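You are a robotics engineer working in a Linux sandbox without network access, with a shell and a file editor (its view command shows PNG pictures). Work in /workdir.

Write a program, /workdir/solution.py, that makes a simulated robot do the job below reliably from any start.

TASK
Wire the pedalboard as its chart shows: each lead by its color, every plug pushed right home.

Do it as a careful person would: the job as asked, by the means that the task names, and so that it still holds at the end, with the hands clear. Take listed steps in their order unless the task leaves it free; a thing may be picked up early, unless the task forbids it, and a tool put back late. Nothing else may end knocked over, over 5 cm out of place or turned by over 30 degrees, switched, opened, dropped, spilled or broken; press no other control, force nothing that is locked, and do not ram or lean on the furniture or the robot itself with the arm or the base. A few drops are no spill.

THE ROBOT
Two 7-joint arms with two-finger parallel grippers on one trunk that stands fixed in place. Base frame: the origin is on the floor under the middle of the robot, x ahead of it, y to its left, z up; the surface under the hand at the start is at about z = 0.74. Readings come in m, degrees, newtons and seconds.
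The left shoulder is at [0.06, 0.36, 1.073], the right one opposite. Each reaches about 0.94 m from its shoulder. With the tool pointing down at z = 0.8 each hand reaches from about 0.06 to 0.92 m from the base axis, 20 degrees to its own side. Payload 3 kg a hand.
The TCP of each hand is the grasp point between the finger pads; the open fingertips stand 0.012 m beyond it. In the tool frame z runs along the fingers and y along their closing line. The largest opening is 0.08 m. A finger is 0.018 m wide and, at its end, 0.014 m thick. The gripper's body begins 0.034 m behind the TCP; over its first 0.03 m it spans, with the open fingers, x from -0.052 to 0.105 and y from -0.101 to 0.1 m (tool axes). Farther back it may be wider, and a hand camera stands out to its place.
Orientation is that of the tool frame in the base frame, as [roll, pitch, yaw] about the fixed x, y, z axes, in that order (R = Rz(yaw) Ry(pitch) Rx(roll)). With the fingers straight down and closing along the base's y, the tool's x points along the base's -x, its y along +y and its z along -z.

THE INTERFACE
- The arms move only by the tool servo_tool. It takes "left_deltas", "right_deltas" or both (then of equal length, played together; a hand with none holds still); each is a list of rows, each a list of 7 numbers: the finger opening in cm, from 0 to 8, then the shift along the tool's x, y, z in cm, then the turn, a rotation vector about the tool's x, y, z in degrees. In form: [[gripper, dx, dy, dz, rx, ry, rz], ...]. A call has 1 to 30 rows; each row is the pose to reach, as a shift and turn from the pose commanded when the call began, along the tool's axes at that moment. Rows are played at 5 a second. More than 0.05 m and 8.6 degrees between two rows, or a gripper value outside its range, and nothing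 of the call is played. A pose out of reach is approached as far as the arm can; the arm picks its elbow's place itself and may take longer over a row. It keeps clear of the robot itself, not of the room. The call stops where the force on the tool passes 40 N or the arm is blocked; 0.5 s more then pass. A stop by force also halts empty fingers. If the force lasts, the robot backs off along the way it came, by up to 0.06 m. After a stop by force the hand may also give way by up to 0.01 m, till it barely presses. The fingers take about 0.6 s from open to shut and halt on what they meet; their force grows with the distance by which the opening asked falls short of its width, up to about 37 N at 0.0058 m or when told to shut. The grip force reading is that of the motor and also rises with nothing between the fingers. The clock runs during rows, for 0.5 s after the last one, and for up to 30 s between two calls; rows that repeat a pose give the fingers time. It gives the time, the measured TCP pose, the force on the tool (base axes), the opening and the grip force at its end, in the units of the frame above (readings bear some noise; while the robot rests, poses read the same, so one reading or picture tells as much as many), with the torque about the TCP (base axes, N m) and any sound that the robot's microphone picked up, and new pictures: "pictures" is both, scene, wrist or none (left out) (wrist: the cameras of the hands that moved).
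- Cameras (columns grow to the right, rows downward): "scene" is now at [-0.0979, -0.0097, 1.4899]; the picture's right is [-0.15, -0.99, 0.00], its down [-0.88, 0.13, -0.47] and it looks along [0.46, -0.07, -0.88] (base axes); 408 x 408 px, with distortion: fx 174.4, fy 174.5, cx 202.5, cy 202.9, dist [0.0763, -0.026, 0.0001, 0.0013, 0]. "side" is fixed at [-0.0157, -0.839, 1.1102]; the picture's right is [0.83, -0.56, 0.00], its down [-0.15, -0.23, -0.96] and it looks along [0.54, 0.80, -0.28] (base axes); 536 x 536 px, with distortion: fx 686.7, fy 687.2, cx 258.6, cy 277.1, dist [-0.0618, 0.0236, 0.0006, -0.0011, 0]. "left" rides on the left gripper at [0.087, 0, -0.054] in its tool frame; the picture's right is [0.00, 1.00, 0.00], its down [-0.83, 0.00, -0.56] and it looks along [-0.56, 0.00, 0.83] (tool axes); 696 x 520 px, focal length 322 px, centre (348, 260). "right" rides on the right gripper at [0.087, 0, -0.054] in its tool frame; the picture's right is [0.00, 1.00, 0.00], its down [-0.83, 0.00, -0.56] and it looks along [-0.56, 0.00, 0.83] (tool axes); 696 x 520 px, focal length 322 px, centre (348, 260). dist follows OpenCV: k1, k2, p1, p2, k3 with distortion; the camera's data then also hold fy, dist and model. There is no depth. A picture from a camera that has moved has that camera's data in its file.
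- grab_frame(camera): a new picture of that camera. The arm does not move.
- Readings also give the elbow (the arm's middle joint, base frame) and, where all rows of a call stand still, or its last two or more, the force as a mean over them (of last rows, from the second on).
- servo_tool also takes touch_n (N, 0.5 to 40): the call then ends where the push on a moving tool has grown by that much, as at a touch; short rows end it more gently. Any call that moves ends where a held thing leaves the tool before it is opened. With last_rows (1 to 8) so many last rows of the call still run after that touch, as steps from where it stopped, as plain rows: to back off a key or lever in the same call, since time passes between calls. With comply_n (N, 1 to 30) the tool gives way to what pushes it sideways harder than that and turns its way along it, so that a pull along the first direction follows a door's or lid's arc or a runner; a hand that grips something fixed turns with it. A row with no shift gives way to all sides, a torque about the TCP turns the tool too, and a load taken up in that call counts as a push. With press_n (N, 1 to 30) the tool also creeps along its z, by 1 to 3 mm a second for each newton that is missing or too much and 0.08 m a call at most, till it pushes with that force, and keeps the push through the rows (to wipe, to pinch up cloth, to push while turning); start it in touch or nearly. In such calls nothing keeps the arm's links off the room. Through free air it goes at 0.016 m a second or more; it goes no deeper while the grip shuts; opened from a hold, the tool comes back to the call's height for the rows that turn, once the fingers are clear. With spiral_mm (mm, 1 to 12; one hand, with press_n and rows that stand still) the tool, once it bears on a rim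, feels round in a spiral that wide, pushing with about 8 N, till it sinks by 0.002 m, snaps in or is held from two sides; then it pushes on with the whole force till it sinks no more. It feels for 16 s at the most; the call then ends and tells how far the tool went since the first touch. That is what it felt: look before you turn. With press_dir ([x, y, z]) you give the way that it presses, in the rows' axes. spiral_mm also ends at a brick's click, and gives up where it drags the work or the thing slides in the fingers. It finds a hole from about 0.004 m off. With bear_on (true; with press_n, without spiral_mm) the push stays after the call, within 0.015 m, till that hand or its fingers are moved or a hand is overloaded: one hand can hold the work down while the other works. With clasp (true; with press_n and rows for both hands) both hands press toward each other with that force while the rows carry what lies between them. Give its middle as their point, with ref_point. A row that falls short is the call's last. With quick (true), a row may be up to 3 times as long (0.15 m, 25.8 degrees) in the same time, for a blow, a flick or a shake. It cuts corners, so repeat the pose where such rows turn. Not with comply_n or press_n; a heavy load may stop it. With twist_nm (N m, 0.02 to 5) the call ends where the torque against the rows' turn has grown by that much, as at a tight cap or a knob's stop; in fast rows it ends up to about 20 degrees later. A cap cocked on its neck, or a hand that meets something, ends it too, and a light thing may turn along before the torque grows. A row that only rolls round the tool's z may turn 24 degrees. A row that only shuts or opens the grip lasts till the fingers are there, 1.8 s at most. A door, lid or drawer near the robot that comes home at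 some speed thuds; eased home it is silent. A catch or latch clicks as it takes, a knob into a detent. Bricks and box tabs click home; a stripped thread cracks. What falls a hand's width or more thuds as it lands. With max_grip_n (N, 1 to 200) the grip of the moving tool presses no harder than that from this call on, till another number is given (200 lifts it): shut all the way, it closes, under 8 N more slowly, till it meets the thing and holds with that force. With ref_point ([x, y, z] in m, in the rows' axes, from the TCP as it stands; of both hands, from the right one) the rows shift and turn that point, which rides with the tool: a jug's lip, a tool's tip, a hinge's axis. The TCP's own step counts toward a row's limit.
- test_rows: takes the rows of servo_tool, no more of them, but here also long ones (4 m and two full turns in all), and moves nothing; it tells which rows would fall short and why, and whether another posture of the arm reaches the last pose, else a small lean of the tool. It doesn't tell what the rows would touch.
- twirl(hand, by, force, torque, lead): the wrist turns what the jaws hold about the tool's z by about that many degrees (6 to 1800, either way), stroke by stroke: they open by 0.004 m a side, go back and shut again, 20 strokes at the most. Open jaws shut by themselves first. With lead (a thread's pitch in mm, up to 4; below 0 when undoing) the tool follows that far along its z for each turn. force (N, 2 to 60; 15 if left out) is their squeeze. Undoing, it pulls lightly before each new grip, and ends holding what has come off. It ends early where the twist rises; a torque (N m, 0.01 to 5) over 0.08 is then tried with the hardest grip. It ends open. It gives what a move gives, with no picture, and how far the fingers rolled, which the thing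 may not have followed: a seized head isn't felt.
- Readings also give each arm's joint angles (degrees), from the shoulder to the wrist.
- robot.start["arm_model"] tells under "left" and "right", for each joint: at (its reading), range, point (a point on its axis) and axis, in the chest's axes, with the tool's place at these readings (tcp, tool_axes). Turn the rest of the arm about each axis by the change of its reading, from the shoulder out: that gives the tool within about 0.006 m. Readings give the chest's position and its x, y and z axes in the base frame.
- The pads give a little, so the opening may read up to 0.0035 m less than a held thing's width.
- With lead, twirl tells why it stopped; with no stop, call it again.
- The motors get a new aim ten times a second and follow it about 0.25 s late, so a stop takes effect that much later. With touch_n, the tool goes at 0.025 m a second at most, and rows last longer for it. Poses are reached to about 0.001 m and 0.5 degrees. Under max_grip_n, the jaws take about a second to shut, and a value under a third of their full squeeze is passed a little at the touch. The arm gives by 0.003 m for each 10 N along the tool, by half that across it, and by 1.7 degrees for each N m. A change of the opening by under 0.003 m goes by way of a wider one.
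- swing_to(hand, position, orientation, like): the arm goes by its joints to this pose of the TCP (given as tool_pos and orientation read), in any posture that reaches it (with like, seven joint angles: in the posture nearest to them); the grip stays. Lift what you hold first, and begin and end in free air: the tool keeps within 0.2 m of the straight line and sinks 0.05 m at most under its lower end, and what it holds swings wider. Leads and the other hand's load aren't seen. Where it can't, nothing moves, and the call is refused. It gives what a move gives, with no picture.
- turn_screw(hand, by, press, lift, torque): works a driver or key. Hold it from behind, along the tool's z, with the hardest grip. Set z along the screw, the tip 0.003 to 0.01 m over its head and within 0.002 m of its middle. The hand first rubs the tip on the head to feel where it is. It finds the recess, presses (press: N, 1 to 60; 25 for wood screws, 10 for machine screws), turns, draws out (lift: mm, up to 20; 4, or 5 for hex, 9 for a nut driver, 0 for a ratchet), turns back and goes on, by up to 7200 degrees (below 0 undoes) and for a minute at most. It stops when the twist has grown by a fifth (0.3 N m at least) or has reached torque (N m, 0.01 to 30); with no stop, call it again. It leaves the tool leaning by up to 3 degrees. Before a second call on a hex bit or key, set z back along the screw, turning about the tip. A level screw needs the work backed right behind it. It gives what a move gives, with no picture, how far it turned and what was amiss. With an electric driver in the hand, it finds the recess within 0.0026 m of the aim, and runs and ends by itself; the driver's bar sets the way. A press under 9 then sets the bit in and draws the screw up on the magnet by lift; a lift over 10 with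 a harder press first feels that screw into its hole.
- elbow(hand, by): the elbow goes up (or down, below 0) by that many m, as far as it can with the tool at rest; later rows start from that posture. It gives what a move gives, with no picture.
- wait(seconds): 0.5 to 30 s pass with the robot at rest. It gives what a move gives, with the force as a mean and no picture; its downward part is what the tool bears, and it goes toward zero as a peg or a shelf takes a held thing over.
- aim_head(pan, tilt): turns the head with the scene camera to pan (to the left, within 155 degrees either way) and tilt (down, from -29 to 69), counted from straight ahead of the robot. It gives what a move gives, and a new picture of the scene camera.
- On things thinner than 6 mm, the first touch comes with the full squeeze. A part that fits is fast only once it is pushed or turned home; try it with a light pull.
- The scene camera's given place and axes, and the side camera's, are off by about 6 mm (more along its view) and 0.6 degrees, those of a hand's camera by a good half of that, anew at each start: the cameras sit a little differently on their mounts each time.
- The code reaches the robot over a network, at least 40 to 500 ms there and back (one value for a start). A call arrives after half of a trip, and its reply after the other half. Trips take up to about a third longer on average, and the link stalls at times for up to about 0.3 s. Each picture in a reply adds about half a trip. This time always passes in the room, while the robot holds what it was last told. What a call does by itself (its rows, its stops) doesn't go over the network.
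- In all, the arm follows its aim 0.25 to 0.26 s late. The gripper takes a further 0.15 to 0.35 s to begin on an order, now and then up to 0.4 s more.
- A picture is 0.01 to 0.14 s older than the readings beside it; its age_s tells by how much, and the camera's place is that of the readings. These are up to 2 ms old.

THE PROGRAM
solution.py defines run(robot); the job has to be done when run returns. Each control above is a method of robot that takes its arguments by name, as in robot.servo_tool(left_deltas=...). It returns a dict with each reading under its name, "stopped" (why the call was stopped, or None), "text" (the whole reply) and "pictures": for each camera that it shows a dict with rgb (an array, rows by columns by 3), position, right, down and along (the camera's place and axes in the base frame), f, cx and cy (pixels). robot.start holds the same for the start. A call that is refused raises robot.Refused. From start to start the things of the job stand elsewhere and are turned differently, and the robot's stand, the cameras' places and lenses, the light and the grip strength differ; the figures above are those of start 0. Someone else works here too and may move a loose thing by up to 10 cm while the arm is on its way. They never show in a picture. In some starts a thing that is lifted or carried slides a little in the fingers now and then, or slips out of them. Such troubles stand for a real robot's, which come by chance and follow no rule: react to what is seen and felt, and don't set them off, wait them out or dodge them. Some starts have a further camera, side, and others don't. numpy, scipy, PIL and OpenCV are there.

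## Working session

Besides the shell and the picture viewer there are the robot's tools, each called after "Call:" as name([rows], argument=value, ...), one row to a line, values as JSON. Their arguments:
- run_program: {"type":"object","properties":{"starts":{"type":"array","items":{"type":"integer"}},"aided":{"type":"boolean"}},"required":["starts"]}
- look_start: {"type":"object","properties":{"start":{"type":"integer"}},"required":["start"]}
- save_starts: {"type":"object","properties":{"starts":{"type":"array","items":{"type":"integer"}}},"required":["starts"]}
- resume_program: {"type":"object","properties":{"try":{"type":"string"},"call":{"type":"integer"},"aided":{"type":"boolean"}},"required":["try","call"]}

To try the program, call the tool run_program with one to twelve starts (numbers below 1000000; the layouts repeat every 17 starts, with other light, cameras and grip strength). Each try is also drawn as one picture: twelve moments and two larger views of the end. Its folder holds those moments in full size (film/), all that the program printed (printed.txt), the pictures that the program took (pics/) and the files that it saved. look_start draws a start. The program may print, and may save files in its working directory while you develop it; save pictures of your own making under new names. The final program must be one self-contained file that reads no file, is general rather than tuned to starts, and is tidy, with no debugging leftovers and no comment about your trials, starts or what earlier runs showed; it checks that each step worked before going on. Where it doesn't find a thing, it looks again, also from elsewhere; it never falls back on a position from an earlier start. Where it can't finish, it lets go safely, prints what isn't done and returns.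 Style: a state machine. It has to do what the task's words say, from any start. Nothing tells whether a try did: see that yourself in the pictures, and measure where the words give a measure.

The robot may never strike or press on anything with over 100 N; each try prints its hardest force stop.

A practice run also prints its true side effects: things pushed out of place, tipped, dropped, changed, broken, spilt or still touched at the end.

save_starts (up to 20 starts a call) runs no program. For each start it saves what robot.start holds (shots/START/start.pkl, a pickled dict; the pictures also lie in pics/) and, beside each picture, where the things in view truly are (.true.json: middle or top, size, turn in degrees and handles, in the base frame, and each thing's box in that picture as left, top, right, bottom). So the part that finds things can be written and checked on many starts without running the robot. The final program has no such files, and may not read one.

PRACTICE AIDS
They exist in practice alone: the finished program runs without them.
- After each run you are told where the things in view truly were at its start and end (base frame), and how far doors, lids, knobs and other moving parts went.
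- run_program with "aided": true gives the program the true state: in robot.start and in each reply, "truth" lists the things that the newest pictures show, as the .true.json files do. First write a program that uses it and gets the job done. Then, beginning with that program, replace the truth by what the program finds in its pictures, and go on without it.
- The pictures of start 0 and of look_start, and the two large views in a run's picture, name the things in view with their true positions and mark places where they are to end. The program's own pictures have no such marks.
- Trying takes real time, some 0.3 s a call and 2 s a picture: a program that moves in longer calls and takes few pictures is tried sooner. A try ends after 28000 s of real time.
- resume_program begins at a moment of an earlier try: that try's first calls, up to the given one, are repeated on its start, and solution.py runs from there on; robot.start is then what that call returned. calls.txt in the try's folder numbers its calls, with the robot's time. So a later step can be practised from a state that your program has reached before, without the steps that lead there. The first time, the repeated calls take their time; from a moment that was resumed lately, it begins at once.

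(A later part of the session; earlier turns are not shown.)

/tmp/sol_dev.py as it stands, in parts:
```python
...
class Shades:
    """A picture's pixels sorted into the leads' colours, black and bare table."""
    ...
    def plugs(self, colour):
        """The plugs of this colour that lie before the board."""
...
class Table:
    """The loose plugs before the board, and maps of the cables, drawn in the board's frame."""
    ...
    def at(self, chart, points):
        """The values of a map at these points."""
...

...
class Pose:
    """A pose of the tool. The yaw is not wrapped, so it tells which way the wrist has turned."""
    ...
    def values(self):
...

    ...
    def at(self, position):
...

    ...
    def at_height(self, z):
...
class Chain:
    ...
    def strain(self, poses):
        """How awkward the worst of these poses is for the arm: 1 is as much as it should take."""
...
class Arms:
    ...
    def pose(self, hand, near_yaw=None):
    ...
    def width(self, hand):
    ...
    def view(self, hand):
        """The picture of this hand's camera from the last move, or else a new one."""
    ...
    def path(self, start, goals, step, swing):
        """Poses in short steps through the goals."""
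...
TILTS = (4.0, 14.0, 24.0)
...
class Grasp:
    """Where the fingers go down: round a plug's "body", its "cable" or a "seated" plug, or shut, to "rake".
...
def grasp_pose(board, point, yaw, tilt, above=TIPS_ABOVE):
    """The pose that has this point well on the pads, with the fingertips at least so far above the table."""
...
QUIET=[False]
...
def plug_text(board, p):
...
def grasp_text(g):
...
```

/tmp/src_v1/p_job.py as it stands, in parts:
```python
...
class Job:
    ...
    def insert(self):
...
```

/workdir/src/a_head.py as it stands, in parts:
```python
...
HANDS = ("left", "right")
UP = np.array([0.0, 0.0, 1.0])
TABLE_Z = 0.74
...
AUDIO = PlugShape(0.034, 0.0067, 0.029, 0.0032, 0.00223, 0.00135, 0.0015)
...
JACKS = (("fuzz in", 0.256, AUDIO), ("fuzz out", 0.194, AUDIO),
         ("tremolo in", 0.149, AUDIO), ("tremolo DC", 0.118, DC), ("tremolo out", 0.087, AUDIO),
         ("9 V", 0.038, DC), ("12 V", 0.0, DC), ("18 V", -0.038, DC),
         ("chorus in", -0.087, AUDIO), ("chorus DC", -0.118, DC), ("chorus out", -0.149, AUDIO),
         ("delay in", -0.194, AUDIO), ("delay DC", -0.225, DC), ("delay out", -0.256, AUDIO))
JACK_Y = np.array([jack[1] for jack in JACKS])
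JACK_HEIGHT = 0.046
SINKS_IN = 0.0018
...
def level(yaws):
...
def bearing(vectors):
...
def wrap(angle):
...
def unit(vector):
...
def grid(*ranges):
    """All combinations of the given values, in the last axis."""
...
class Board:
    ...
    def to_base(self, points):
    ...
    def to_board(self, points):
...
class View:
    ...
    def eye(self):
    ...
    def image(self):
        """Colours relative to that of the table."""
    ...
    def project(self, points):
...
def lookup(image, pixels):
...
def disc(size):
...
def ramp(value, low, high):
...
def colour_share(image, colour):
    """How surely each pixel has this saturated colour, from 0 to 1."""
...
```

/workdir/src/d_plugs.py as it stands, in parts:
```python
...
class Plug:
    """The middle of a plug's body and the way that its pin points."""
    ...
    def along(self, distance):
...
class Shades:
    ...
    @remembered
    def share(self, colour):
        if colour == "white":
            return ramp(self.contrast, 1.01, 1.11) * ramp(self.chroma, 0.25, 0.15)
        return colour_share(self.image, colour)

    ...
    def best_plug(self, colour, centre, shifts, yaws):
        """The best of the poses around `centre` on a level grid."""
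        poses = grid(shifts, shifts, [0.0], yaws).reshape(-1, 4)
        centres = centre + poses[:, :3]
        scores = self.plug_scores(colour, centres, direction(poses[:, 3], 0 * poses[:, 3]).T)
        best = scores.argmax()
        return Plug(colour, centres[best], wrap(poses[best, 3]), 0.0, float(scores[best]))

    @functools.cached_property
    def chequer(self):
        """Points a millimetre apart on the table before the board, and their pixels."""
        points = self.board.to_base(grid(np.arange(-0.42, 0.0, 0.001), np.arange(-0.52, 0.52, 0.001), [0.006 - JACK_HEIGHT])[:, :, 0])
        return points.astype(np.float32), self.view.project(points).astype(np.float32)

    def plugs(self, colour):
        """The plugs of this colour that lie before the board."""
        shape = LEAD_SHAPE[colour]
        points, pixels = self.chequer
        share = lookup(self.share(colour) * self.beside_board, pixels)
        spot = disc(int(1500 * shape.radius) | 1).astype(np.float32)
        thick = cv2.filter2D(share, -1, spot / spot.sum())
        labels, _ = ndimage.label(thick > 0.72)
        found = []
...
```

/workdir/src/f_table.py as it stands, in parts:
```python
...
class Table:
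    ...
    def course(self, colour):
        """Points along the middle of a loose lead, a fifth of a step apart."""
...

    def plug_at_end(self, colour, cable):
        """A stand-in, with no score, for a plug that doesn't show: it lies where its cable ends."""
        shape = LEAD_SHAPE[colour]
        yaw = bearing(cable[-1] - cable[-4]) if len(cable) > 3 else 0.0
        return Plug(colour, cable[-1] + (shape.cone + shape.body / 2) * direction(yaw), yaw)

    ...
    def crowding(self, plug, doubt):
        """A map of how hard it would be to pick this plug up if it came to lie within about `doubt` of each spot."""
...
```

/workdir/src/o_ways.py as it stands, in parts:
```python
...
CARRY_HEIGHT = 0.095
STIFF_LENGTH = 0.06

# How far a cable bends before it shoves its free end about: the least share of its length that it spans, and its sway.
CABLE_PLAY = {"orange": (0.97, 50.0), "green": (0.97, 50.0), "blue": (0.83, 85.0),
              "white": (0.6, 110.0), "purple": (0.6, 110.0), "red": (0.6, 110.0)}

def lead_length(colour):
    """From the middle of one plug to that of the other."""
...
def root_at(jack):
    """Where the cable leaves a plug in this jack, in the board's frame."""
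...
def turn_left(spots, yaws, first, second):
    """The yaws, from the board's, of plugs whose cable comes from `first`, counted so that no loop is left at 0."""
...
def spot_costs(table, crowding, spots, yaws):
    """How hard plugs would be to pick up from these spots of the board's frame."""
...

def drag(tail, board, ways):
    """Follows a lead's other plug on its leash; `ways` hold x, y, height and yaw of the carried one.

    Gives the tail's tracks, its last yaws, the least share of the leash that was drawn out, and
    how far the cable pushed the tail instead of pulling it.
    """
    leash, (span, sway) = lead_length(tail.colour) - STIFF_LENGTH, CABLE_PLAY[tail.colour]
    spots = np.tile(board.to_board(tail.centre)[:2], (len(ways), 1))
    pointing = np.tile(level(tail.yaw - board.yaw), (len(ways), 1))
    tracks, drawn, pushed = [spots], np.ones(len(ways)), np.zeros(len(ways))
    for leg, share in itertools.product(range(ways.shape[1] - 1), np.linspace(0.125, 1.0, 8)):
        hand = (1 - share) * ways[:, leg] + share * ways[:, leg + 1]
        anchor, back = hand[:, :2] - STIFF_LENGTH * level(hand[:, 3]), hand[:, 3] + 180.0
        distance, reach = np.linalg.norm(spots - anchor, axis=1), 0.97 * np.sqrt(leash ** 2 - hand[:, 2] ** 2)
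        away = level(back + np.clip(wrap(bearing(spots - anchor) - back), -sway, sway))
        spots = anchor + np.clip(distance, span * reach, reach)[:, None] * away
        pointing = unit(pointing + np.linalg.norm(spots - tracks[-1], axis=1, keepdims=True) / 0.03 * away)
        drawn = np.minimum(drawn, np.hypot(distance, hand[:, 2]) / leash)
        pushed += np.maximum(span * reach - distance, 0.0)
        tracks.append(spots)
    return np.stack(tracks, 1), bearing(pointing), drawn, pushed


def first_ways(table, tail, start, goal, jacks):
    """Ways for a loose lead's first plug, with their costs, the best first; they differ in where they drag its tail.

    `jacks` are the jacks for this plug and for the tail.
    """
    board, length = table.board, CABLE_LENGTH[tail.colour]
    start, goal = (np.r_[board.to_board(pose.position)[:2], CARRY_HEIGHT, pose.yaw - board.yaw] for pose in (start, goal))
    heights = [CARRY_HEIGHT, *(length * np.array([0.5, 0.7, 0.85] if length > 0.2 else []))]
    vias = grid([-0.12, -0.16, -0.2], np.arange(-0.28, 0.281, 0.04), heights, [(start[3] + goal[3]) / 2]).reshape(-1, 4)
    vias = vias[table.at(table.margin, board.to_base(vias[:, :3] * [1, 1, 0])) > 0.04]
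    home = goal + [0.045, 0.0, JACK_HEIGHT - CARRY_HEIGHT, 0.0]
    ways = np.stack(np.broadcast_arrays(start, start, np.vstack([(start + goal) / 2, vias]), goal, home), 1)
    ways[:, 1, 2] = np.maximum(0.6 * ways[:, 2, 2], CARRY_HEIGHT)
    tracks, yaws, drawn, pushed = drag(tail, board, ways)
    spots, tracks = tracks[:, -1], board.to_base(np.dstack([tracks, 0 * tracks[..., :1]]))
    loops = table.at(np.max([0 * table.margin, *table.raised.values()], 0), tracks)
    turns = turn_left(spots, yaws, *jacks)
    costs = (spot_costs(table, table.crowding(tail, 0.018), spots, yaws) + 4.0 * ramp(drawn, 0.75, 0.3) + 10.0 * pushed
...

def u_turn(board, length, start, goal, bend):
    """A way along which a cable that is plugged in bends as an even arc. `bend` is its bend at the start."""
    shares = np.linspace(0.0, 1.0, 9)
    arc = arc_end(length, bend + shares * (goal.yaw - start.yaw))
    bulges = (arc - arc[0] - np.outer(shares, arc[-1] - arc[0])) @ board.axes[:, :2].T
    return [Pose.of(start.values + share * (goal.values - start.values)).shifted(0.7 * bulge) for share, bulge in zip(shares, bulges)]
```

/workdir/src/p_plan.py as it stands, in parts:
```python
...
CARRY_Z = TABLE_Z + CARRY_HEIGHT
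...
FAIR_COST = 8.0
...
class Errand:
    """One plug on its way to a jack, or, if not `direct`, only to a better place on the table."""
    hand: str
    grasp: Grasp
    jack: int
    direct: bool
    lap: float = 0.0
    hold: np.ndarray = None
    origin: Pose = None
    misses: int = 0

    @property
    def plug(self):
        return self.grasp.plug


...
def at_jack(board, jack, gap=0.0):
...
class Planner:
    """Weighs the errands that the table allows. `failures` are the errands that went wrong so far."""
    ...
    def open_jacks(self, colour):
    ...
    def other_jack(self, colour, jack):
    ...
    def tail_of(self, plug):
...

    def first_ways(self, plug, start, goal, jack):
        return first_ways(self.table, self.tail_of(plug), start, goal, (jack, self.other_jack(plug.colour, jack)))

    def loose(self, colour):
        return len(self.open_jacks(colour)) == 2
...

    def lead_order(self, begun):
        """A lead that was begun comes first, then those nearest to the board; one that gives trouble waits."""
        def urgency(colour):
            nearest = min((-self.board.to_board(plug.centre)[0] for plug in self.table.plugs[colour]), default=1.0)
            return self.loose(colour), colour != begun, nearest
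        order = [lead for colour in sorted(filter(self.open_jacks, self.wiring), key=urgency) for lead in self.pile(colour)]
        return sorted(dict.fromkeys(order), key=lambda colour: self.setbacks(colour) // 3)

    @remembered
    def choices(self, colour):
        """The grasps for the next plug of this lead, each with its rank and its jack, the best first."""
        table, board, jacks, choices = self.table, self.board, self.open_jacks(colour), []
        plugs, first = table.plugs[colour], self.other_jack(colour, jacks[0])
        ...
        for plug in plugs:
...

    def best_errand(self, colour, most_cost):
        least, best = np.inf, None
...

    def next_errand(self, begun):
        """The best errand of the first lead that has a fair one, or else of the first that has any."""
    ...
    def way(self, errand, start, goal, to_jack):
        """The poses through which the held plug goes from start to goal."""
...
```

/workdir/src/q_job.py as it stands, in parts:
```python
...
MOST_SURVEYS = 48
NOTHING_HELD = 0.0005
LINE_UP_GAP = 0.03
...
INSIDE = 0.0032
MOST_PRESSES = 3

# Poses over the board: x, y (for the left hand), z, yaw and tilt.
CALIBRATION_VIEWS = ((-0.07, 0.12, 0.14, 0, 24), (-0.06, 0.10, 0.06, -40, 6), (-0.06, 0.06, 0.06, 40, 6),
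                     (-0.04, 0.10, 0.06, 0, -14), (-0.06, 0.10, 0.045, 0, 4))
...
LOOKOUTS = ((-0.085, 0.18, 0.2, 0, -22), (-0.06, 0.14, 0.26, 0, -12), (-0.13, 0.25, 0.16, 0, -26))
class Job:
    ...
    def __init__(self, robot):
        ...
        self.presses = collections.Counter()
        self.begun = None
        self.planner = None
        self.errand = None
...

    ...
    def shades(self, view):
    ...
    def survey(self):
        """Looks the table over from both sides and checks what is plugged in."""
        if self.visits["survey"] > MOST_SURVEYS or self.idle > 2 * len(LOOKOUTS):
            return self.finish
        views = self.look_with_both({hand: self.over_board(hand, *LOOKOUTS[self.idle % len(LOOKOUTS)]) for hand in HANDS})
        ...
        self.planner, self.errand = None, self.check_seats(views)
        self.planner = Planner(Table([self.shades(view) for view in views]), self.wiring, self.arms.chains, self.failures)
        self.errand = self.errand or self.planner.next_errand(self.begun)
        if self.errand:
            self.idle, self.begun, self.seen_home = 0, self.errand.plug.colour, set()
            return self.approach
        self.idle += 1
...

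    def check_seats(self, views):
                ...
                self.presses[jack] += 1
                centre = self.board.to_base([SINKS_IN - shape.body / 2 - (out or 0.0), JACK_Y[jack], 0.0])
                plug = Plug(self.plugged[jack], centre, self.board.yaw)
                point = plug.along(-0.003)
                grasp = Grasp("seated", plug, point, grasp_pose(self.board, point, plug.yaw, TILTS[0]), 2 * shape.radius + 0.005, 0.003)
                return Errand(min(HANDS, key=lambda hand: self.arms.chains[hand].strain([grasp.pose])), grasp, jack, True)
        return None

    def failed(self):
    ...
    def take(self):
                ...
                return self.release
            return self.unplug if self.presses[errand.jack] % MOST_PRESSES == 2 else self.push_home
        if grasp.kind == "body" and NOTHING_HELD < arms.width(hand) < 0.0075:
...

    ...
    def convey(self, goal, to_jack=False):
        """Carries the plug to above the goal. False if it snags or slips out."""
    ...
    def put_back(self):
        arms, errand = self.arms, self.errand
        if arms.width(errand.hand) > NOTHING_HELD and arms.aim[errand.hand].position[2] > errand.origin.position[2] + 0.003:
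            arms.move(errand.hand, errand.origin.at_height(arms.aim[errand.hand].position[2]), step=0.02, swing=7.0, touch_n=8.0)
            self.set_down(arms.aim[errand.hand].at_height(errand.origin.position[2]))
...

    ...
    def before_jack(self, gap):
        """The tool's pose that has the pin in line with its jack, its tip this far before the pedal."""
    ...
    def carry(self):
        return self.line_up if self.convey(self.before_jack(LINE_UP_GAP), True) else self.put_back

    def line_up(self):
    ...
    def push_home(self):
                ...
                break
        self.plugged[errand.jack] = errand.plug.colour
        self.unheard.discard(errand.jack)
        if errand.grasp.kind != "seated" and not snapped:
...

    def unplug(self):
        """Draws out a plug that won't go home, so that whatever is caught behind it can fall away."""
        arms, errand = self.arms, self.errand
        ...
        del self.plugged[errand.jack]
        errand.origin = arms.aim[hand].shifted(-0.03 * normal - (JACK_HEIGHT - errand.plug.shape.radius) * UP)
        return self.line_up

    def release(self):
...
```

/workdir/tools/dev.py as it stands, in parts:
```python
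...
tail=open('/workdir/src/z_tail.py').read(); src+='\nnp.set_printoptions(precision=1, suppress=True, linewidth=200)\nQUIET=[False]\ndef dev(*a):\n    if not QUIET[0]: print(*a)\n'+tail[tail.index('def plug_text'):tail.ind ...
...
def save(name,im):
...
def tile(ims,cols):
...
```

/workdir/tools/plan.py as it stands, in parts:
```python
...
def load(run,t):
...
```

View /workdir/view/a.png

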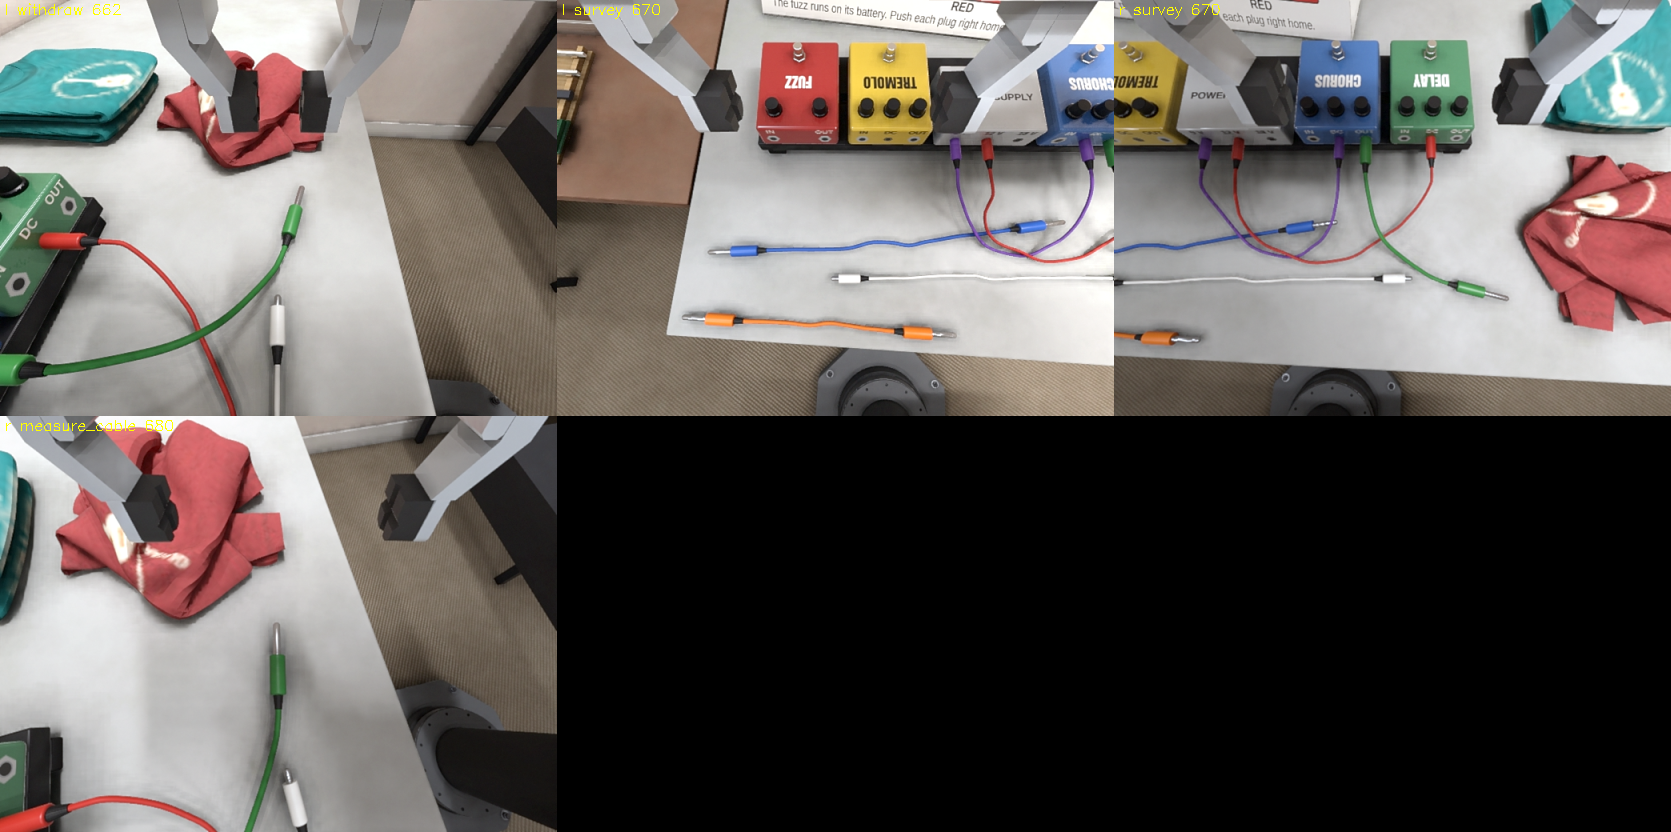

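```bash
cd /workdir; cat > /tmp/g.py <<'E'
import sys; sys.path.insert(0,'/workdir/tools')
from plan import *
views,ex,board,chains=load('017_start19',670)
sh=[Shades(v,board,ex['plugged']) for v in views]
t=Table(sh)
for s in sh:
    for p in s.plugs('green'): print(plug_text(board,p), t.at(t.margin,p.centre[None]))
s=sh[1]; points,pixels=s.chequer
share=lookup(s.share('green')*s.beside_board,pixels); spot=disc(int(1500*AUDIO.radius)|1).astype(np.float32); thick=cv2.filter2D(share,-1,spot/spot.sum())
c=(slice(200,290),slice(180,290)); print(thick[c].max(),(thick[c]>0.72).sum())
im=lookup(s.image,pixels)[c]
save('a',cv2.resize(np.hstack([im,np.dstack([share[c]]*3)*1.5,np.dstack([thick[c]>0.72]*3)*1.5]).astype(np.float32),None,fx=4,fy=4))
u=s.view.project(board.to_base([-.178,-.285,-.04])).astype(int); print(s.image[u[1]-5:u[1]+6,u[0]].round(2))
E
python3 /tmp/g.py; grep -n -A14 "def colour_share" src/a_head.py
```

```text
0.71509814 0
[[0.4 0.6 0.4]
 [0.3 0.7 0.3]
 [0.3 0.8 0.4]
 [0.4 0.8 0.4]
 [0.5 0.9 0.5]
 [0.7 1.  0.7]
 [0.8 1.1 0.9]
 [0.7 1.  0.7]
 [0.5 0.9 0.5]
 [0.3 0.8 0.4]
 [0.3 0.7 0.3]]
208:def colour_share(image, colour):
209-    """How surely each pixel has this saturated colour, from 0 to 1."""
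210-    hue, saturation, value = np.moveaxis(cv2.cvtColor(image, cv2.COLOR_RGB2HSV), -1, 0)
211-    width = 11.0 if colour in ("red", "orange", "yellow") else 26.0
212-    pale = 0.42 if colour == "orange" else 0.25
213-    off = np.abs(wrap(hue - HUE[colour]))
214-    return ramp(off, 1.3 * width, 0.8 * width) * ramp(saturation, pale, pale + 0.25) * ramp(value, 0.06, 0.14)
215-
216-
217-def set_white(view):
218-    """Takes the camera's white from the grey that fills most of a picture of the table."""
219-    pixels = view.rgb[view.free > 0][::7].astype(np.float32)
220-    pixels = pixels[pixels.min(1) > 0.8 * np.median(pixels.min(1))]
221-    cast = np.log(pixels[:, [0, 2]] / pixels[:, 1:2])
222-    counts, red, blue = np.histogram2d(*cast.T, bins=60, range=[[-0.3, 0.3], [-0.45, 0.3]])
```

View /workdir/view/a.png

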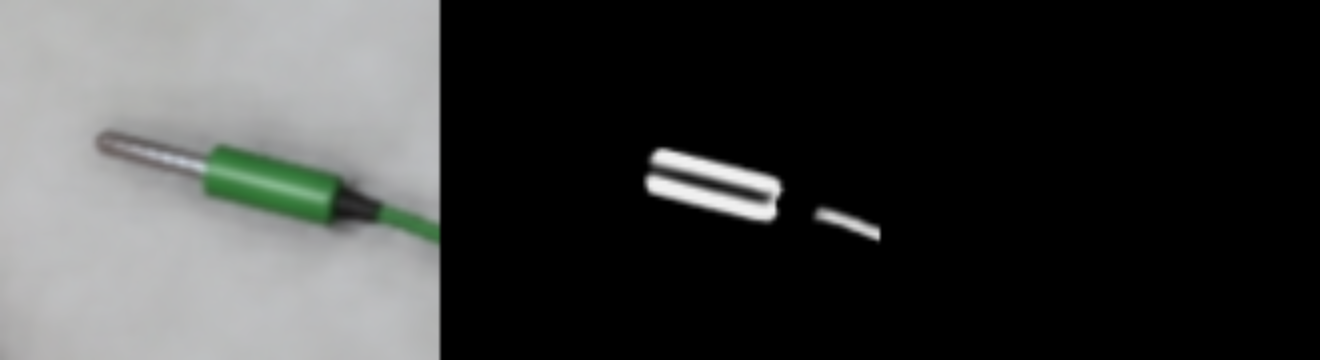

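```bash
cd /workdir; cp -r src /tmp/src_017; cat src/e_held.py; sed -n 110,226p src/a_head.py; grep -n "colour_share" src/*.py
```

```text
# ---------------------------------------------------------------- the plug in the fingers

GAMMA = 2.2
HOLD_SPREAD = np.array([0.002, 0.0005, 0.0015, 3.0])
WIDER = np.array([0.0, 0.0008, 0.0])


def hold_frame(holds):
    """The centre and axis, in the tool frame, of plugs held as (ahead, aside, deep, pitch)."""
    ahead, aside, deep, pitch = np.moveaxis(np.asarray(holds), -1, 0)
    pitch = np.radians(pitch)
    return np.stack([-ahead, aside, deep], -1), np.stack([-np.cos(pitch), 0 * pitch, -np.sin(pitch)], -1)


def hold_pixels(view, holds, marks):
    """Pixels of marks on held plugs: (along the axis, radius, angle from the side that faces the camera)."""
    centre, axis = hold_frame(holds)
    across = unit(np.cross(axis, centre - view.camera.place))
    facing = np.cross(axis, across)
    along, radius, angle = np.array(marks).T[..., None]
    spokes = np.cos(np.radians(angle)) * facing[..., None, :] + np.sin(np.radians(angle)) * across[..., None, :]
    return view.project(view.tcp + (centre[..., None, :] + along * axis[..., None, :] + radius * spokes) @ view.axes.T)


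def plug_edges(shape):
    """Marks on a held plug's edges, and for each whether the lead's colour lies inside or outside it."""
    half = shape.body / 2
    edges = [(-half, shape.cone_radius, angle, -1) for angle in np.linspace(-85, 85, 11)]
    edges += [(-half - shape.cone, shape.cable_radius, angle, 1) for angle in np.linspace(-70, 70, 7)]
    for side in (-1, 1):
        edges += [(half - shape.rounding, shape.radius, side * angle, 1) for angle in (32, 42, 52, 62, 72)]
        edges += [(1.2 * shape.rounding - half, shape.radius, side * angle, 1) for angle in (85, 95, 105, 115)]
        edges += [(-half - share * shape.cone, (1 - share) * shape.cone_radius + share * (shape.cable_radius + 0.00075), side * 92, 0)
                  for share in (0.45, 0.6, 0.75, 0.9)]
    return np.array(edges)[:, :3], np.array(edges)[:, 3]


def rough_hold(view, colour, expected):
    """The hold, on a coarse grid, whose edges part the lead's colour from the rest best."""
    marks, inside = plug_edges(LEAD_SHAPE[colour])
    share = cv2.GaussianBlur(near_share(view.image, colour), (0, 0), 1.2)
    holds = grid(np.arange(-0.016, 0.0201, 0.001), [0.0], np.arange(-0.008, 0.0171, 0.001),
                 expected[3] + np.arange(-30.0, 31.0, 3.0)).reshape(-1, 4)
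    inner, outer = (lookup(share, hold_pixels(view, holds, marks[inside != 0] + side * WIDER)) for side in (-1, 1))
    scores = ((inner - outer) * inside[inside != 0]).mean(1)
    return holds[(scores - 0.006 * np.linalg.norm((holds - expected) / HOLD_SPREAD, axis=1)).argmax()]


def measure_hold(view, colour, expected):
    """How the plug sits in the fingers, and the share of its edges that show where they then should."""
    marks, _ = plug_edges(LEAD_SHAPE[colour])
    light = view.image ** GAMMA
    hold = rough_hold(view, colour, expected)
    for reach in (3.0, 2.0, 1.5, 1.5):
        pixels = hold_pixels(view, hold, marks)
        normals = unit(hold_pixels(view, hold, marks + WIDER) - pixels)
        offsets = np.arange(-reach, reach + 0.01, 0.1)
        outer, inner = (lookup(light, pixels[:, None] + (offsets + gap)[:, None] * normals[:, None]) for gap in (0.8, -0.8))
        peak = np.linalg.norm(outer - inner, axis=-1).argmax(1)
        step = np.linalg.norm(outer ** (1 / GAMMA) - inner ** (1 / GAMMA), axis=-1)[np.arange(len(peak)), peak]
        weights = ramp(step, 0.03, 0.15) * (peak > 0) * (peak < len(offsets) - 1)
        edges = pixels + offsets[peak, None] * normals

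        def misses(x):
            off = ((hold_pixels(view, expected + x * HOLD_SPREAD, marks) - edges) * normals).sum(1)
            return np.r_[weights * off / 0.3, x]

        fit = least_squares(misses, (hold - expected) / HOLD_SPREAD, loss="soft_l1")
        hold = expected + fit.x * HOLD_SPREAD
    return hold, float((np.abs(fit.fun[:-4]) < 2.5 * weights).mean())


def near_share(image, colour):
    """Like colour_share, but also for white where it stands against the dark pads."""
    if colour == "white":
        return ramp(image.min(-1), 0.2, 0.45) * ramp(np.ptp(image, axis=-1), 0.3, 0.2)
    return colour_share(image, colour)


def over_pads(view, but=None):
    """How much of either dark finger pad is hidden by cables, other than that of the colour `but`."""
    outline = np.r_[grid(np.linspace(-0.001, 0.009, 12), [-0.0075])[:, 0], grid([0.009], np.linspace(-0.007, 0.003, 12))[:, 0]]
    hidden = []
    for side in (-1, 1):
        points = [[(x, side * (view.opening / 2 + y), z) for x, z in outline] for y in np.linspace(0.003, 0.006, 4)]
        image = lookup(view.image, view.project(view.tcp + np.array(points) @ view.axes.T))
        shares = [colour_share(image, colour) for colour in LEAD_SHAPE if colour not in (but, "white")]
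        hidden.append(float(np.maximum.reduce(shares).mean()))
    return max(hidden)


def pinched_colour(view):
    """The colour of the cable that comes out between the shut pads."""
    points = grid([0.0095], np.linspace(-0.005, 0.005, 21), np.linspace(0.007, 0.014, 8))[0]
    image = lookup(view.image, view.project(view.tcp + points @ view.axes.T))
    shares = {colour: 0.17 if colour == "white" else colour_share(image, colour).mean() for colour in LEAD_SHAPE}
    dev("   pinched", {colour: round(float(share), 2) for colour, share in shares.items() if share > 0.01})  #DEV
    return max(shares, key=shares.get)


def length_on_pads(shape, hold):
    """How much of the held plug's body lies between the pads."""
    centre, axis = hold_frame(hold)
    x, _, z = (centre + np.outer(np.arange(-shape.body / 2, shape.body / 2, 0.0005), axis)).T
    return 0.0005 * np.sum((np.abs(x) < 0.009) & (z < 0.012))
    """All combinations of the given values, in the last axis."""
    return np.stack(np.meshgrid(*ranges, indexing="ij"), -1)


class Board:
    def __init__(self, x, y, z, yaw):
        self.origin = np.array([x, y, z], float)
        self.yaw = float(yaw)
        self.axes = turn("z", yaw)

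    def to_base(self, points):
        return self.origin + np.asarray(points, float) @ self.axes.T

    def to_board(self, points):
        return (np.asarray(points, float) - self.origin) @ self.axes

    def jack(self, index):
        return self.origin + np.multiply.outer(JACK_Y[index], self.axes[:, 1])


# ---------------------------------------------------------------- cameras

class Camera:
    """A hand's camera: where it sits in the tool frame, and its colour cast."""

    def __init__(self, picture, tcp, axes):
        self.f = picture["f"]
        self.centre = np.array([picture["cx"], picture["cy"]]) - 0.5
        self.given_place = axes.T @ (np.array(picture["position"]) - tcp)
        given = np.column_stack([picture[key] for key in ("right", "down", "along")])
        self.given_axes = Rotation.from_matrix(axes.T @ given).as_matrix()
        self.white = np.full(3, 160.0, np.float32)
        self.correct(np.zeros(6))

    def correct(self, error):
        self.error = np.array(error)
        self.place = self.given_place + error[:3]
        self.axes = Rotation.from_rotvec(error[3:]).as_matrix() @ self.given_axes


class View:
    """A picture of a hand's camera, with the tool's pose when it was taken."""

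    def __init__(self, camera, rgb, tcp, axes, opening):
        self.camera, self.rgb, self.tcp, self.axes, self.opening = camera, rgb, tcp, axes, opening
        self.free = self.finger_mask()

    @property
    def eye(self):
        return self.tcp + self.axes @ self.camera.place

    @property
    def image(self):
        """Colours relative to that of the table."""
        return self.rgb.astype(np.float32) / self.camera.white

    def project(self, points):
        local = (np.asarray(points) - self.eye) @ (self.axes @ self.camera.axes)
        return self.camera.centre + self.camera.f * local[..., :2] / np.maximum(local[..., 2:], 1e-3)

    def ray(self, pixels):
        flat = (np.asarray(pixels, float) - self.camera.centre) / self.camera.f
        local = np.concatenate([flat, np.ones_like(flat[..., :1])], -1)
        return local @ (self.axes @ self.camera.axes).T

    def finger_mask(self):
        """1 where the picture shows the room, 0 where the hand's own fingers may be."""
        mask = np.ones(self.rgb.shape[:2], np.uint8)
        margin = 0.0005 if self.camera.error.any() else 0.004
        for side in (-1, 1):
            def slab(inner, outer, z):
                ys = side * (self.opening / 2 + np.array([inner - margin, outer + margin]))
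                return grid([-0.0095, 0.0095], ys, [z]).reshape(-1, 3)
            pad = [slab(0.0, 0.015, 0.012 + margin), slab(0.0, 0.015, -0.009 - margin)]
            shank = [slab(0.008, 0.016, -0.008), slab(0.008, 0.030, -0.026), slab(0.006, 0.030, -0.04)]
            for part in (pad, shank):
                pixels = self.project(self.tcp + np.vstack(part) @ self.axes.T)
                cv2.fillConvexPoly(mask, cv2.convexHull(np.round(pixels).astype(np.int32)), 0)
        return mask

    def sample(self, points, image=None):
        """Colours at a 2-D array of points, and which of these the picture shows."""
        pixels = self.project(points).astype(np.float32)
        return lookup(self.image if image is None else image, pixels), lookup(self.free, pixels) > 0


def lookup(image, pixels):
    return cv2.remap(image, np.ascontiguousarray(pixels, np.float32), None, cv2.INTER_LINEAR)


def disc(size):
    return cv2.getStructuringElement(cv2.MORPH_ELLIPSE, (size, size))


def ramp(value, low, high):
    return np.clip((value - low) / (high - low), 0.0, 1.0)


def colour_share(image, colour):
    """How surely each pixel has this saturated colour, from 0 to 1."""
    hue, saturation, value = np.moveaxis(cv2.cvtColor(image, cv2.COLOR_RGB2HSV), -1, 0)
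    width = 11.0 if colour in ("red", "orange", "yellow") else 26.0
    pale = 0.42 if colour == "orange" else 0.25
    off = np.abs(wrap(hue - HUE[colour]))
    return ramp(off, 1.3 * width, 0.8 * width) * ramp(saturation, pale, pale + 0.25) * ramp(value, 0.06, 0.14)


def set_white(view):
    """Takes the camera's white from the grey that fills most of a picture of the table."""
    pixels = view.rgb[view.free > 0][::7].astype(np.float32)
    pixels = pixels[pixels.min(1) > 0.8 * np.median(pixels.min(1))]
    cast = np.log(pixels[:, [0, 2]] / pixels[:, 1:2])
    counts, red, blue = np.histogram2d(*cast.T, bins=60, range=[[-0.3, 0.3], [-0.45, 0.3]])
    i, j = np.unravel_index(ndimage.gaussian_filter(counts, 1.5).argmax(), counts.shape)
    near = np.hypot(cast[:, 0] - red[i], cast[:, 1] - blue[j]) < 0.05
    view.camera.white = np.median(pixels[near], 0).astype(np.float32)

src/a_head.py:208:def colour_share(image, colour):
src/b_board.py:13:        share = sum(colour_share(image, colour) * shown for image, shown in samples) / seen
src/c_chart.py:11:        mask = cv2.medianBlur((colour_share(image, colour) > 0.25).astype(np.uint8), 3)
src/c_chart.py:36:            share = ramp(plugs.min(-1), 0.55, 0.8) if colour == "white" else colour_share(plugs, colour)
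src/d_plugs.py:60:        return colour_share(self.image, colour)
src/e_held.py:76:    """Like colour_share, but also for white where it stands against the dark pads."""
src/e_held.py:79:    return colour_share(image, colour)
src/e_held.py:89:        shares = [colour_share(image, colour) for colour in LEAD_SHAPE if colour not in (but, "white")]
src/e_held.py:98:    shares = {colour: 0.17 if colour == "white" else colour_share(image, colour).mean() for colour in LEAD_SHAPE}
```

```bash
cd /workdir; python3 - <<'E'
import re
def sub(f,a,b,n=1):
    s=open(f).read(); assert s.count(a)>=1,(f,a); assert n!=1 or s.count(a)==1,(f,a,s.count(a)); open(f,'w').write(s.replace(a,b))
# glare
sub('src/a_head.py','''def colour_share(image, colour):
    """How surely each pixel has this saturated colour, from 0 to 1."""''','''def colour_share(image, colour, glare=0.0):
    """How surely each pixel has this saturated colour, from 0 to 1, allowing for so much glare."""''')
sub('src/a_head.py','''    pale = 0.42 if colour == "orange" else 0.25
''','''    pale = (0.42 if colour == "orange" else 0.25) - glare
''')
sub('src/d_plugs.py','''        return colour_share(self.image, colour)

''','''        size = 2 * int(np.clip(1.0 / (self.view.eye[2] - TABLE_Z), 2, 8)) + 1
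        filled = cv2.morphologyEx(colour_share(self.image, colour), cv2.MORPH_CLOSE, disc(size))
        return np.minimum(filled, colour_share(self.image, colour, glare=0.22))

''')
sub('src/d_plugs.py','''    def share(self, colour):
''','''    def share(self, colour):
        """How surely each pixel has this colour; a streak of glare within the colour counts too."""
''')
# ways
s=open('src/o_ways.py').read()
a=s.index('def drag('); b=s.index('def u_turn(')
s=s[:a]+'''def drag(tail, board, ways):
    """Follows a lead's other plug on its leash; `ways` hold x, y, height and yaw of the carried one.

    Gives the tail's tracks since it last hung free, its last yaws, the least share of the leash
    that was drawn out, and how far the cable pushed the tail instead of pulling it.
    """
    leash, (span, sway) = lead_length(tail.colour) - STIFF_LENGTH, CABLE_PLAY[tail.colour]
    tracks = np.tile(board.to_board(tail.centre)[:2], (len(ways), 1, 1))
    pointing = np.tile(level(tail.yaw - board.yaw), (len(ways), 1))
    drawn, pushed = np.ones(len(ways)), np.zeros(len(ways))
    for leg, share in itertools.product(range(ways.shape[1] - 1), np.linspace(0.125, 1.0, 8)):
        hand = (1 - share) * ways[:, leg] + share * ways[:, leg + 1]
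        anchor, back = hand[:, :2] - STIFF_LENGTH * level(hand[:, 3]), hand[:, 3] + 180.0
        distance = np.linalg.norm(tracks[:, -1] - anchor, axis=1)
        reach = 0.97 * np.sqrt(np.maximum(leash ** 2 - hand[:, 2] ** 2, 0.0))
        away = level(back + np.clip(wrap(bearing(tracks[:, -1] - anchor) - back), -sway, sway))
        spots = anchor + np.clip(distance, span * reach, reach)[:, None] * away
        pointing = unit(pointing + np.linalg.norm(spots - tracks[:, -1], axis=1, keepdims=True) / 0.03 * away)
        drawn = np.minimum(drawn, np.hypot(distance, hand[:, 2]) / leash)
        pushed += np.maximum(span * reach - distance, 0.0)
        tracks = np.hstack([tracks, spots[:, None]])
        hangs = hand[:, 2] > lead_length(tail.colour)
        tracks[hangs], drawn[hangs], pushed[hangs] = spots[hangs, None], 1.0, 0.0
        pointing[hangs] = unit(spots - ways[:, -1, :2])[hangs]
    return tracks, bearing(pointing), drawn, pushed


def low_ways(start, goal):
    """Ways on which the lead's tail is towed over the table."""
    vias = grid([-0.12, -0.16, -0.2], np.arange(-0.28, 0.281, 0.04), [CARRY_HEIGHT], [(start[3] + goal[3]) / 2]).reshape(-1, 4)
    return np.stack(np.broadcast_arrays(start, start, np.vstack([(start + goal) / 2, vias]), goal), 1)


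def high_ways(start, goal, colour):
    """Ways on which the lead is lifted till it hangs free, and its tail is set down on the way to the jack."""
    height = lead_length(colour) + HANG_CLEAR
    vias = grid(np.arange(-0.16, -0.05, 0.025), np.arange(-0.34, 0.341, 0.03), [height], [goal[3]]).reshape(-1, 4)
    top = np.r_[np.clip(start[0], -0.16, -0.1), np.clip(start[1], -0.25, 0.25), height, start[3]]
    return np.stack(np.broadcast_arrays(start, top, vias, goal), 1)


def first_ways(table, tail, start, goal, jacks, pinned):
    """Ways for a loose lead's first plug, with their costs, the best first; they differ in where they leave its tail.

    `jacks` are the jacks for this plug and for the tail. A lead that is `pinned` under others must be lifted free.
    """
    board = table.board
    start, goal = (np.r_[board.to_board(pose.position)[:2], CARRY_HEIGHT, pose.yaw - board.yaw] for pose in (start, goal))
    ways = np.vstack([low_ways(start, goal), high_ways(start, goal, tail.colour)])
    ways = np.hstack([ways, ways[:, -1:] + [0.045, 0.0, JACK_HEIGHT - CARRY_HEIGHT, 0.0]])
    tracks, yaws, drawn, pushed = drag(tail, board, ways)
    spots, tracks = tracks[:, -1], board.to_base(np.dstack([tracks, 0 * tracks[..., :1]]))
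    turns = turn_left(spots, yaws, *jacks)
    towing = (10.0 * pinned + 2.5 * np.linalg.norm(np.diff(ways[..., :2], axis=1), axis=-1).sum(1) + 15.0 * pushed
              + 10.0 * (table.at(table.margin, board.to_base(ways[:, 2, :3] * [1, 1, 0])) < 0.04))
    costs = (spot_costs(table, table.crowding(tail, 0.018), spots, yaws) + np.where(ways[:, 2, 2] > CARRY_HEIGHT, 2.0, towing)
             + 4.0 * ramp(drawn, 0.8, 0.4) + 10.0 * pushed + 1.0 * table.at(table.loops, tracks).max(1)
             + 2.0 * ramp(table.at(table.margin, tracks[:, 8:]).min(1), 0.02, -0.04)
             + 3.0 * ramp(turns, 110.0, 170.0) + 3.0 * ramp(turns, -160.0, -230.0) + 3.0 * ramp(np.abs(turns), 190.0, 260.0)
             + 3.0 * ramp(np.abs(wrap(yaws - bearing(spots - root_at(jacks[0])))), 60.0, 130.0))
    for index in np.argsort(costs)[:40]:
        first_ways.tail = spots[index] * 1000, round(yaws[index]), "%.2f %.2f c%.1f" % (drawn[index], pushed[index], costs[index]), "pinned" * pinned  #DEV
        yield float(costs[index]), [Pose(board.to_base([x, y, height - JACK_HEIGHT]), board.yaw + yaw) for x, y, height, yaw in ways[index, 1:3]]


'''+s[b:]
s=s.replace('STIFF_LENGTH = 0.06\n','HANG_CLEAR = 0.03\nSTIFF_LENGTH = 0.06\n').replace('"white": (0.6, 110.0), "purple": (0.6, 110.0), "red": (0.6, 110.0)','"white": (0.3, 130.0), "purple": (0.3, 130.0), "red": (0.3, 130.0)')
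open('src/o_ways.py','w').write(s)
# table
sub('src/f_table.py','''    @functools.cached_property
    def margin(self):''','''    @functools.cached_property
    def loops(self):
        """A map of the cables of the leads that are plugged in."""
        return np.max([0 * self.margin, *self.raised.values(), *(self.lying[colour] for colour in self.raised)], 0)

    @functools.cached_property
    def margin(self):''')
sub('src/f_table.py','''    def plug_at_end(''','''    def pinned(self, colour):
        """True if this loose lead crosses one that is plugged in."""
        return bool(np.sum(self.at(self.loops, self.course(colour)) > 0.5) > 1)

    def plug_at_end(''')
# planner
sub('src/p_plan.py','''    def first_ways(self, plug, start, goal, jack):
        return first_ways(self.table, self.tail_of(plug), start, goal, (jack, self.other_jack(plug.colour, jack)))
''','''    def first_ways(self, plug, start, goal, jack):
        pinned = not self.loose(plug.colour) or self.table.pinned(plug.colour)
        return first_ways(self.table, self.tail_of(plug), start, goal, (jack, self.other_jack(plug.colour, jack)), pinned)
''')
sub('src/p_plan.py','''    def lead_order(self, begun):
        """A lead that was begun comes first, then those nearest to the board; one that gives trouble waits."""
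''','''    def nested(self, colour):
        """True if this lead's jacks lie between those of another."""
        return any(min(jacks) < min(self.wiring[colour]) and max(self.wiring[colour]) < max(jacks) for jacks in self.wiring.values())

    def lead_order(self, begun):
        """A lead that was begun comes first, then a nested one, then those nearest to the board; one that gives trouble waits."""
''')
sub('src/p_plan.py','return self.loose(colour), colour != begun, nearest','return self.loose(colour), colour != begun, not self.nested(colour), nearest')
sub('src/p_plan.py','''    def best_errand(''','''    @remembered
    def best_errand(''')
sub('src/p_plan.py','''    lap: float = 0.0
    hold''','''    lap: float = 0.0
    unplug: bool = False
    hold''')
# job
f='src/q_job.py'
sub(f,'MOST_PRESSES = 3\n','MOST_PRESSES = 3\nMOST_TRIES = 4\nMOST_FRESH_STARTS = 3\n')
sub(f,'''        self.begun = None
''','''        self.tries = collections.Counter()
        self.fresh_starts = collections.Counter()
        self.begun = None
''')
sub(f,'''        if self.visits["survey"] > MOST_SURVEYS or self.idle > 2 * len(LOOKOUTS):
''','''        if self.idle > 2 * len(LOOKOUTS):
''')
sub(f,'''        self.planner = Planner(Table([self.shades(view) for view in views]), self.wiring, self.arms.chains, self.failures)
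        self.errand = self.errand or self.planner.next_errand(self.begun)
        if self.errand:
            self.idle, self.begun, self.seen_home = 0, self.errand.plug.colour, set()
''','''        if self.visits["survey"] > MOST_SURVEYS:
            return self.finish
        self.planner = Planner(Table([self.shades(view) for view in views]), self.wiring, self.arms.chains, self.failures)
        self.errand = self.errand or self.fresh_start() or self.planner.next_errand(self.begun)
        if self.errand:
            self.idle, self.begun, self.seen_home = 0, self.errand.plug.colour, set()
            self.tries[self.begun] += 1
''')
sub(f,'''                centre = self.board.to_base([SINKS_IN - shape.body / 2 - (out or 0.0), JACK_Y[jack], 0.0])
                plug = Plug(self.plugged[jack], centre, self.board.yaw)
                point = plug.along(-0.003)
                grasp = Grasp("seated", plug, point, grasp_pose(self.board, point, plug.yaw, TILTS[0]), 2 * shape.radius + 0.005, 0.003)
                return Errand(min(HANDS, key=lambda hand: self.arms.chains[hand].strain([grasp.pose])), grasp, jack, True)
        return None
''','''                return self.seated_errand(jack, out or 0.0, unplug=self.presses[jack] % MOST_PRESSES == 2)
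        return None

    def fresh_start(self):
        """An errand to draw a lead out again and lift it free, if its second plug is hard to get at."""
        for jack, colour in self.plugged.items():
            if self.planner.open_jacks(colour) and self.fresh_starts[colour] < MOST_FRESH_STARTS:
                if self.tries[colour] >= MOST_TRIES or not self.planner.best_errand(colour, FAIR_COST):
                    self.fresh_starts[colour] += 1
                    return self.seated_errand(jack, 0.0, unplug=True)
        return None

    def seated_errand(self, jack, out, unplug):
        shape = JACKS[jack][2]
        plug = Plug(self.plugged[jack], self.board.to_base([SINKS_IN - shape.body / 2 - out, JACK_Y[jack], 0.0]), self.board.yaw)
        point = plug.along(-0.003)
        grasp = Grasp("seated", plug, point, grasp_pose(self.board, point, plug.yaw, TILTS[0]), 2 * shape.radius + 0.005, 0.003)
        return Errand(min(HANDS, key=lambda hand: self.arms.chains[hand].strain([grasp.pose])), grasp, jack, True, unplug=unplug)
''')
sub(f,'return self.unplug if self.presses[errand.jack] % MOST_PRESSES == 2 else self.push_home','return self.unplug if errand.unplug else self.push_home')
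sub(f,'''        return self.line_up if self.convey(self.before_jack(LINE_UP_GAP), True) else self.put_back
''','''        goal = self.before_jack(LINE_UP_GAP)
        return self.line_up if self.convey(goal, True) or self.errand.unplug and self.convey(goal) else self.put_back
''')
sub(f,'''        self.plugged[errand.jack] = errand.plug.colour
''','''        if errand.jack not in self.plugged:
            self.plugged[errand.jack], self.tries[errand.plug.colour] = errand.plug.colour, 0
            self.failures = [failure for failure in self.failures if failure.plug.colour != errand.plug.colour]
''')
sub(f,'''        """Draws out a plug that won't go home, so that whatever is caught behind it can fall away."""''','''        """Draws a plug out of its jack, so that its lead, or whatever is caught behind it, can come free."""''')
sub(f,'''(JACK_HEIGHT - errand.plug.shape.radius) * UP)
        return self.line_up
''','''(JACK_HEIGHT - errand.plug.shape.radius) * UP)
        return self.line_up if errand.plug.colour in self.plugged.values() else self.carry
''')
sub(f,'''        if arms.width(errand.hand) > NOTHING_HELD and arms.aim[errand.hand].position[2] > errand.origin.position[2] + 0.003:
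''','''        self.tries[errand.plug.colour] += 1
        if arms.width(errand.hand) > NOTHING_HELD and arms.aim[errand.hand].position[2] > errand.origin.position[2] + 0.003:
''')
E
cat > /tmp/first.py <<'E'
import sys; sys.path.insert(0,'/workdir/tools')
from plan import *
import os
seen=set()
for run in sorted(glob.glob('/workdir/runs/01[567]_*')):
    n=int(run.split('start')[-1])
    if n%17 in seen or not os.path.exists(run+'/views.pkl'): continue
    name=os.path.basename(run)
    try: views,ex,board,chains=load(name,0)
    except Exception as e: continue
    seen.add(n%17); QUIET[0]=True
    table=Table([Shades(v,board,ex['plugged']) for v in views]); pl=Planner(table,ex['wiring'],chains,[]); e=pl.next_errand(None); QUIET[0]=False
    print(name,n%17,e.hand,e.plug.colour,e.jack,e.direct,plug_text(board,e.plug),grasp_text(e.grasp), [len(v) for v in table.plugs.values()])
    e.hold=np.array([e.grasp.behind,0,0.007,-4]); e.origin=e.grasp.pose
    if e.direct: pl.way(e,e.grasp.pose.at_height(CARRY_Z),at_jack(board,e.jack,0.06).at_height(CARRY_Z),True)
E
python3 /tmp/first.py
```

```text
015_start0 0 right green 11 True (d34 y-82 h6 yaw-79 p0 s1.00) [body skew-64 tilt24 open71 behind-3 z16 cost3.5] [2, 2, 2, 2, 2, 2]
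   via [ -54.8 -138.6   95. ] tail [-215.8  -91.5] 131 0.98 0.00 c3.2 
015_start1 1 left green 10 True (d54 y285 h6 yaw78 p0 s0.99) [body skew58 tilt14 open62 behind-2 z16 cost2.6] [2, 2, 2, 2, 2, 2]
   via [-160.  -250.   265.8] tail [-217.4 -249.4] -134 0.91 0.07 c3.0 
015_start10 10 left green 11 True (d58 y199 h6 yaw85 p0 s0.97) [body skew64 tilt14 open71 behind-3 z15 cost2.9] [2, 2, 2, 2, 2, 2]
   via [-160.   320.   265.8] tail [-215.8  -91.5] 133 0.98 0.01 c10.7 
015_start11 11 right green 11 True (d123 y224 h6 yaw93 p0 s0.95) [body skew0 tilt4 open27 behind2 z14 cost0.0] [2, 2, 2, 2, 2, 2]
   via [-160.   320.   265.8] tail [-215.8  -91.5] 133 0.98 0.01 c4.5 
015_start2 2 left green 10 True (d68 y260 h6 yaw87 p0 s0.97) [body skew64 tilt4 open71 behind-3 z14 cost2.6] [2, 2, 2, 2, 2, 2]
   via [-160.  -280.   265.8] tail [-215.8 -251.5] -133 0.91 0.07 c3.2 
015_start3 3 left green 11 True (d65 y308 h6 yaw86 p0 s0.95) [body skew-12 tilt4 open32 behind2 z14 cost0.5] [2, 2, 2, 2, 2, 2]
   via [-135.   320.   265.8] tail [-215.8  -91.5] 133 0.98 0.01 c7.5 
015_start4 4 left green 10 True (d115 y66 h6 yaw-91 p0 s1.00) [body skew0 tilt4 open27 behind2 z15 cost0.0] [2, 2, 2, 2, 2, 2]
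   via [ -85.  -190.   265.8] tail [-216.  -251.2] -133 0.89 0.12 c5.6 
015_start5 5 right green 10 True (d55 y-23 h5 yaw-92 p0 s1.00) [body skew-64 tilt24 open71 behind-3 z16 cost3.2] [2, 2, 2, 2, 2, 2]
   via [-160.  -220.   265.8] tail [-230.1 -230.2] -144 0.91 0.08 c3.3 
015_start7 7 left green 11 True (d114 y212 h6 yaw94 p0 s0.99) [body skew0 tilt4 open27 behind2 z15 cost0.0] [2, 2, 2, 2, 2, 2]
   via [-160.   320.   265.8] tail [-215.8  -91.5] 133 0.98 0.01 c7.0 
015_start8 8 right green 10 True (d63 y247 h6 yaw83 p0 s0.99) [body skew64 tilt4 open71 behind-3 z14 cost2.6] [2, 2, 2, 2, 2, 2]
   via [-160.  -340.   265.8] tail [-215.8 -251.5] -133 0.92 0.05 c3.5 
016_start23 6 right green 11 False (d47 y23 h6 yaw-90 p0 s1.00) [rake skew0 tilt24 open0 behind43 z16 cost4.5] [2, 2, 2, 2, 2, 2]
016_start26 9 left green 10 True (d111 y177 h6 yaw96 p0 s0.99) [body skew0 tilt4 open27 behind2 z14 cost0.3] [2, 2, 2, 2, 2, 2]
   via [-135.  -340.   265.8] tail [-215.8 -251.5] -133 0.92 0.05 c7.1 
016_start29 12 left green 10 True (d67 y225 h6 yaw87 p0 s0.98) [body skew64 tilt4 open71 behind-3 z14 cost2.6] [2, 2, 2, 2, 2, 2]
   via [-160.  -310.   265.8] tail [-215.8 -251.5] -133 0.91 0.06 c4.3 
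016_start30 13 right green 10 True (d121 y268 h6 yaw94 p0 s0.99) [body skew0 tilt4 open27 behind2 z14 cost0.0] [2, 2, 2, 2, 2, 2]
   via [ -85.  -340.   265.8] tail [-215.8 -251.5] -133 0.91 0.06 c4.5 
016_start31 14 left red 12 True (d69 y-289 h6 yaw-73 p0 s0.99) [body skew34 tilt4 open39 behind1 z14 cost1.6] [2, 2, 2, 2, 2, 2]
   via [-110.   290.   448.8] tail [-156.7  109.7] 95 0.83 0.00 c3.1 
016_start32 15 right green 11 True (d81 y30 h7 yaw-93 p0 s1.00) [body skew-58 tilt4 open62 behind-2 z18 cost4.0] [2, 2, 2, 2, 2, 2]
   via [-76.8 -82.7  95. ] tail [-215.8  -91.5] 130 0.98 0.00 c4.9 
016_start33 16 left green 10 True (d108 y193 h6 yaw94 p0 s0.99) [body skew0 tilt4 open27 behind2 z14 cost0.5] [2, 2, 2, 2, 2, 2]
   via [-160.  -280.   265.8] tail [-215.8 -251.5] -133 0.91 0.07 c5.4 
```

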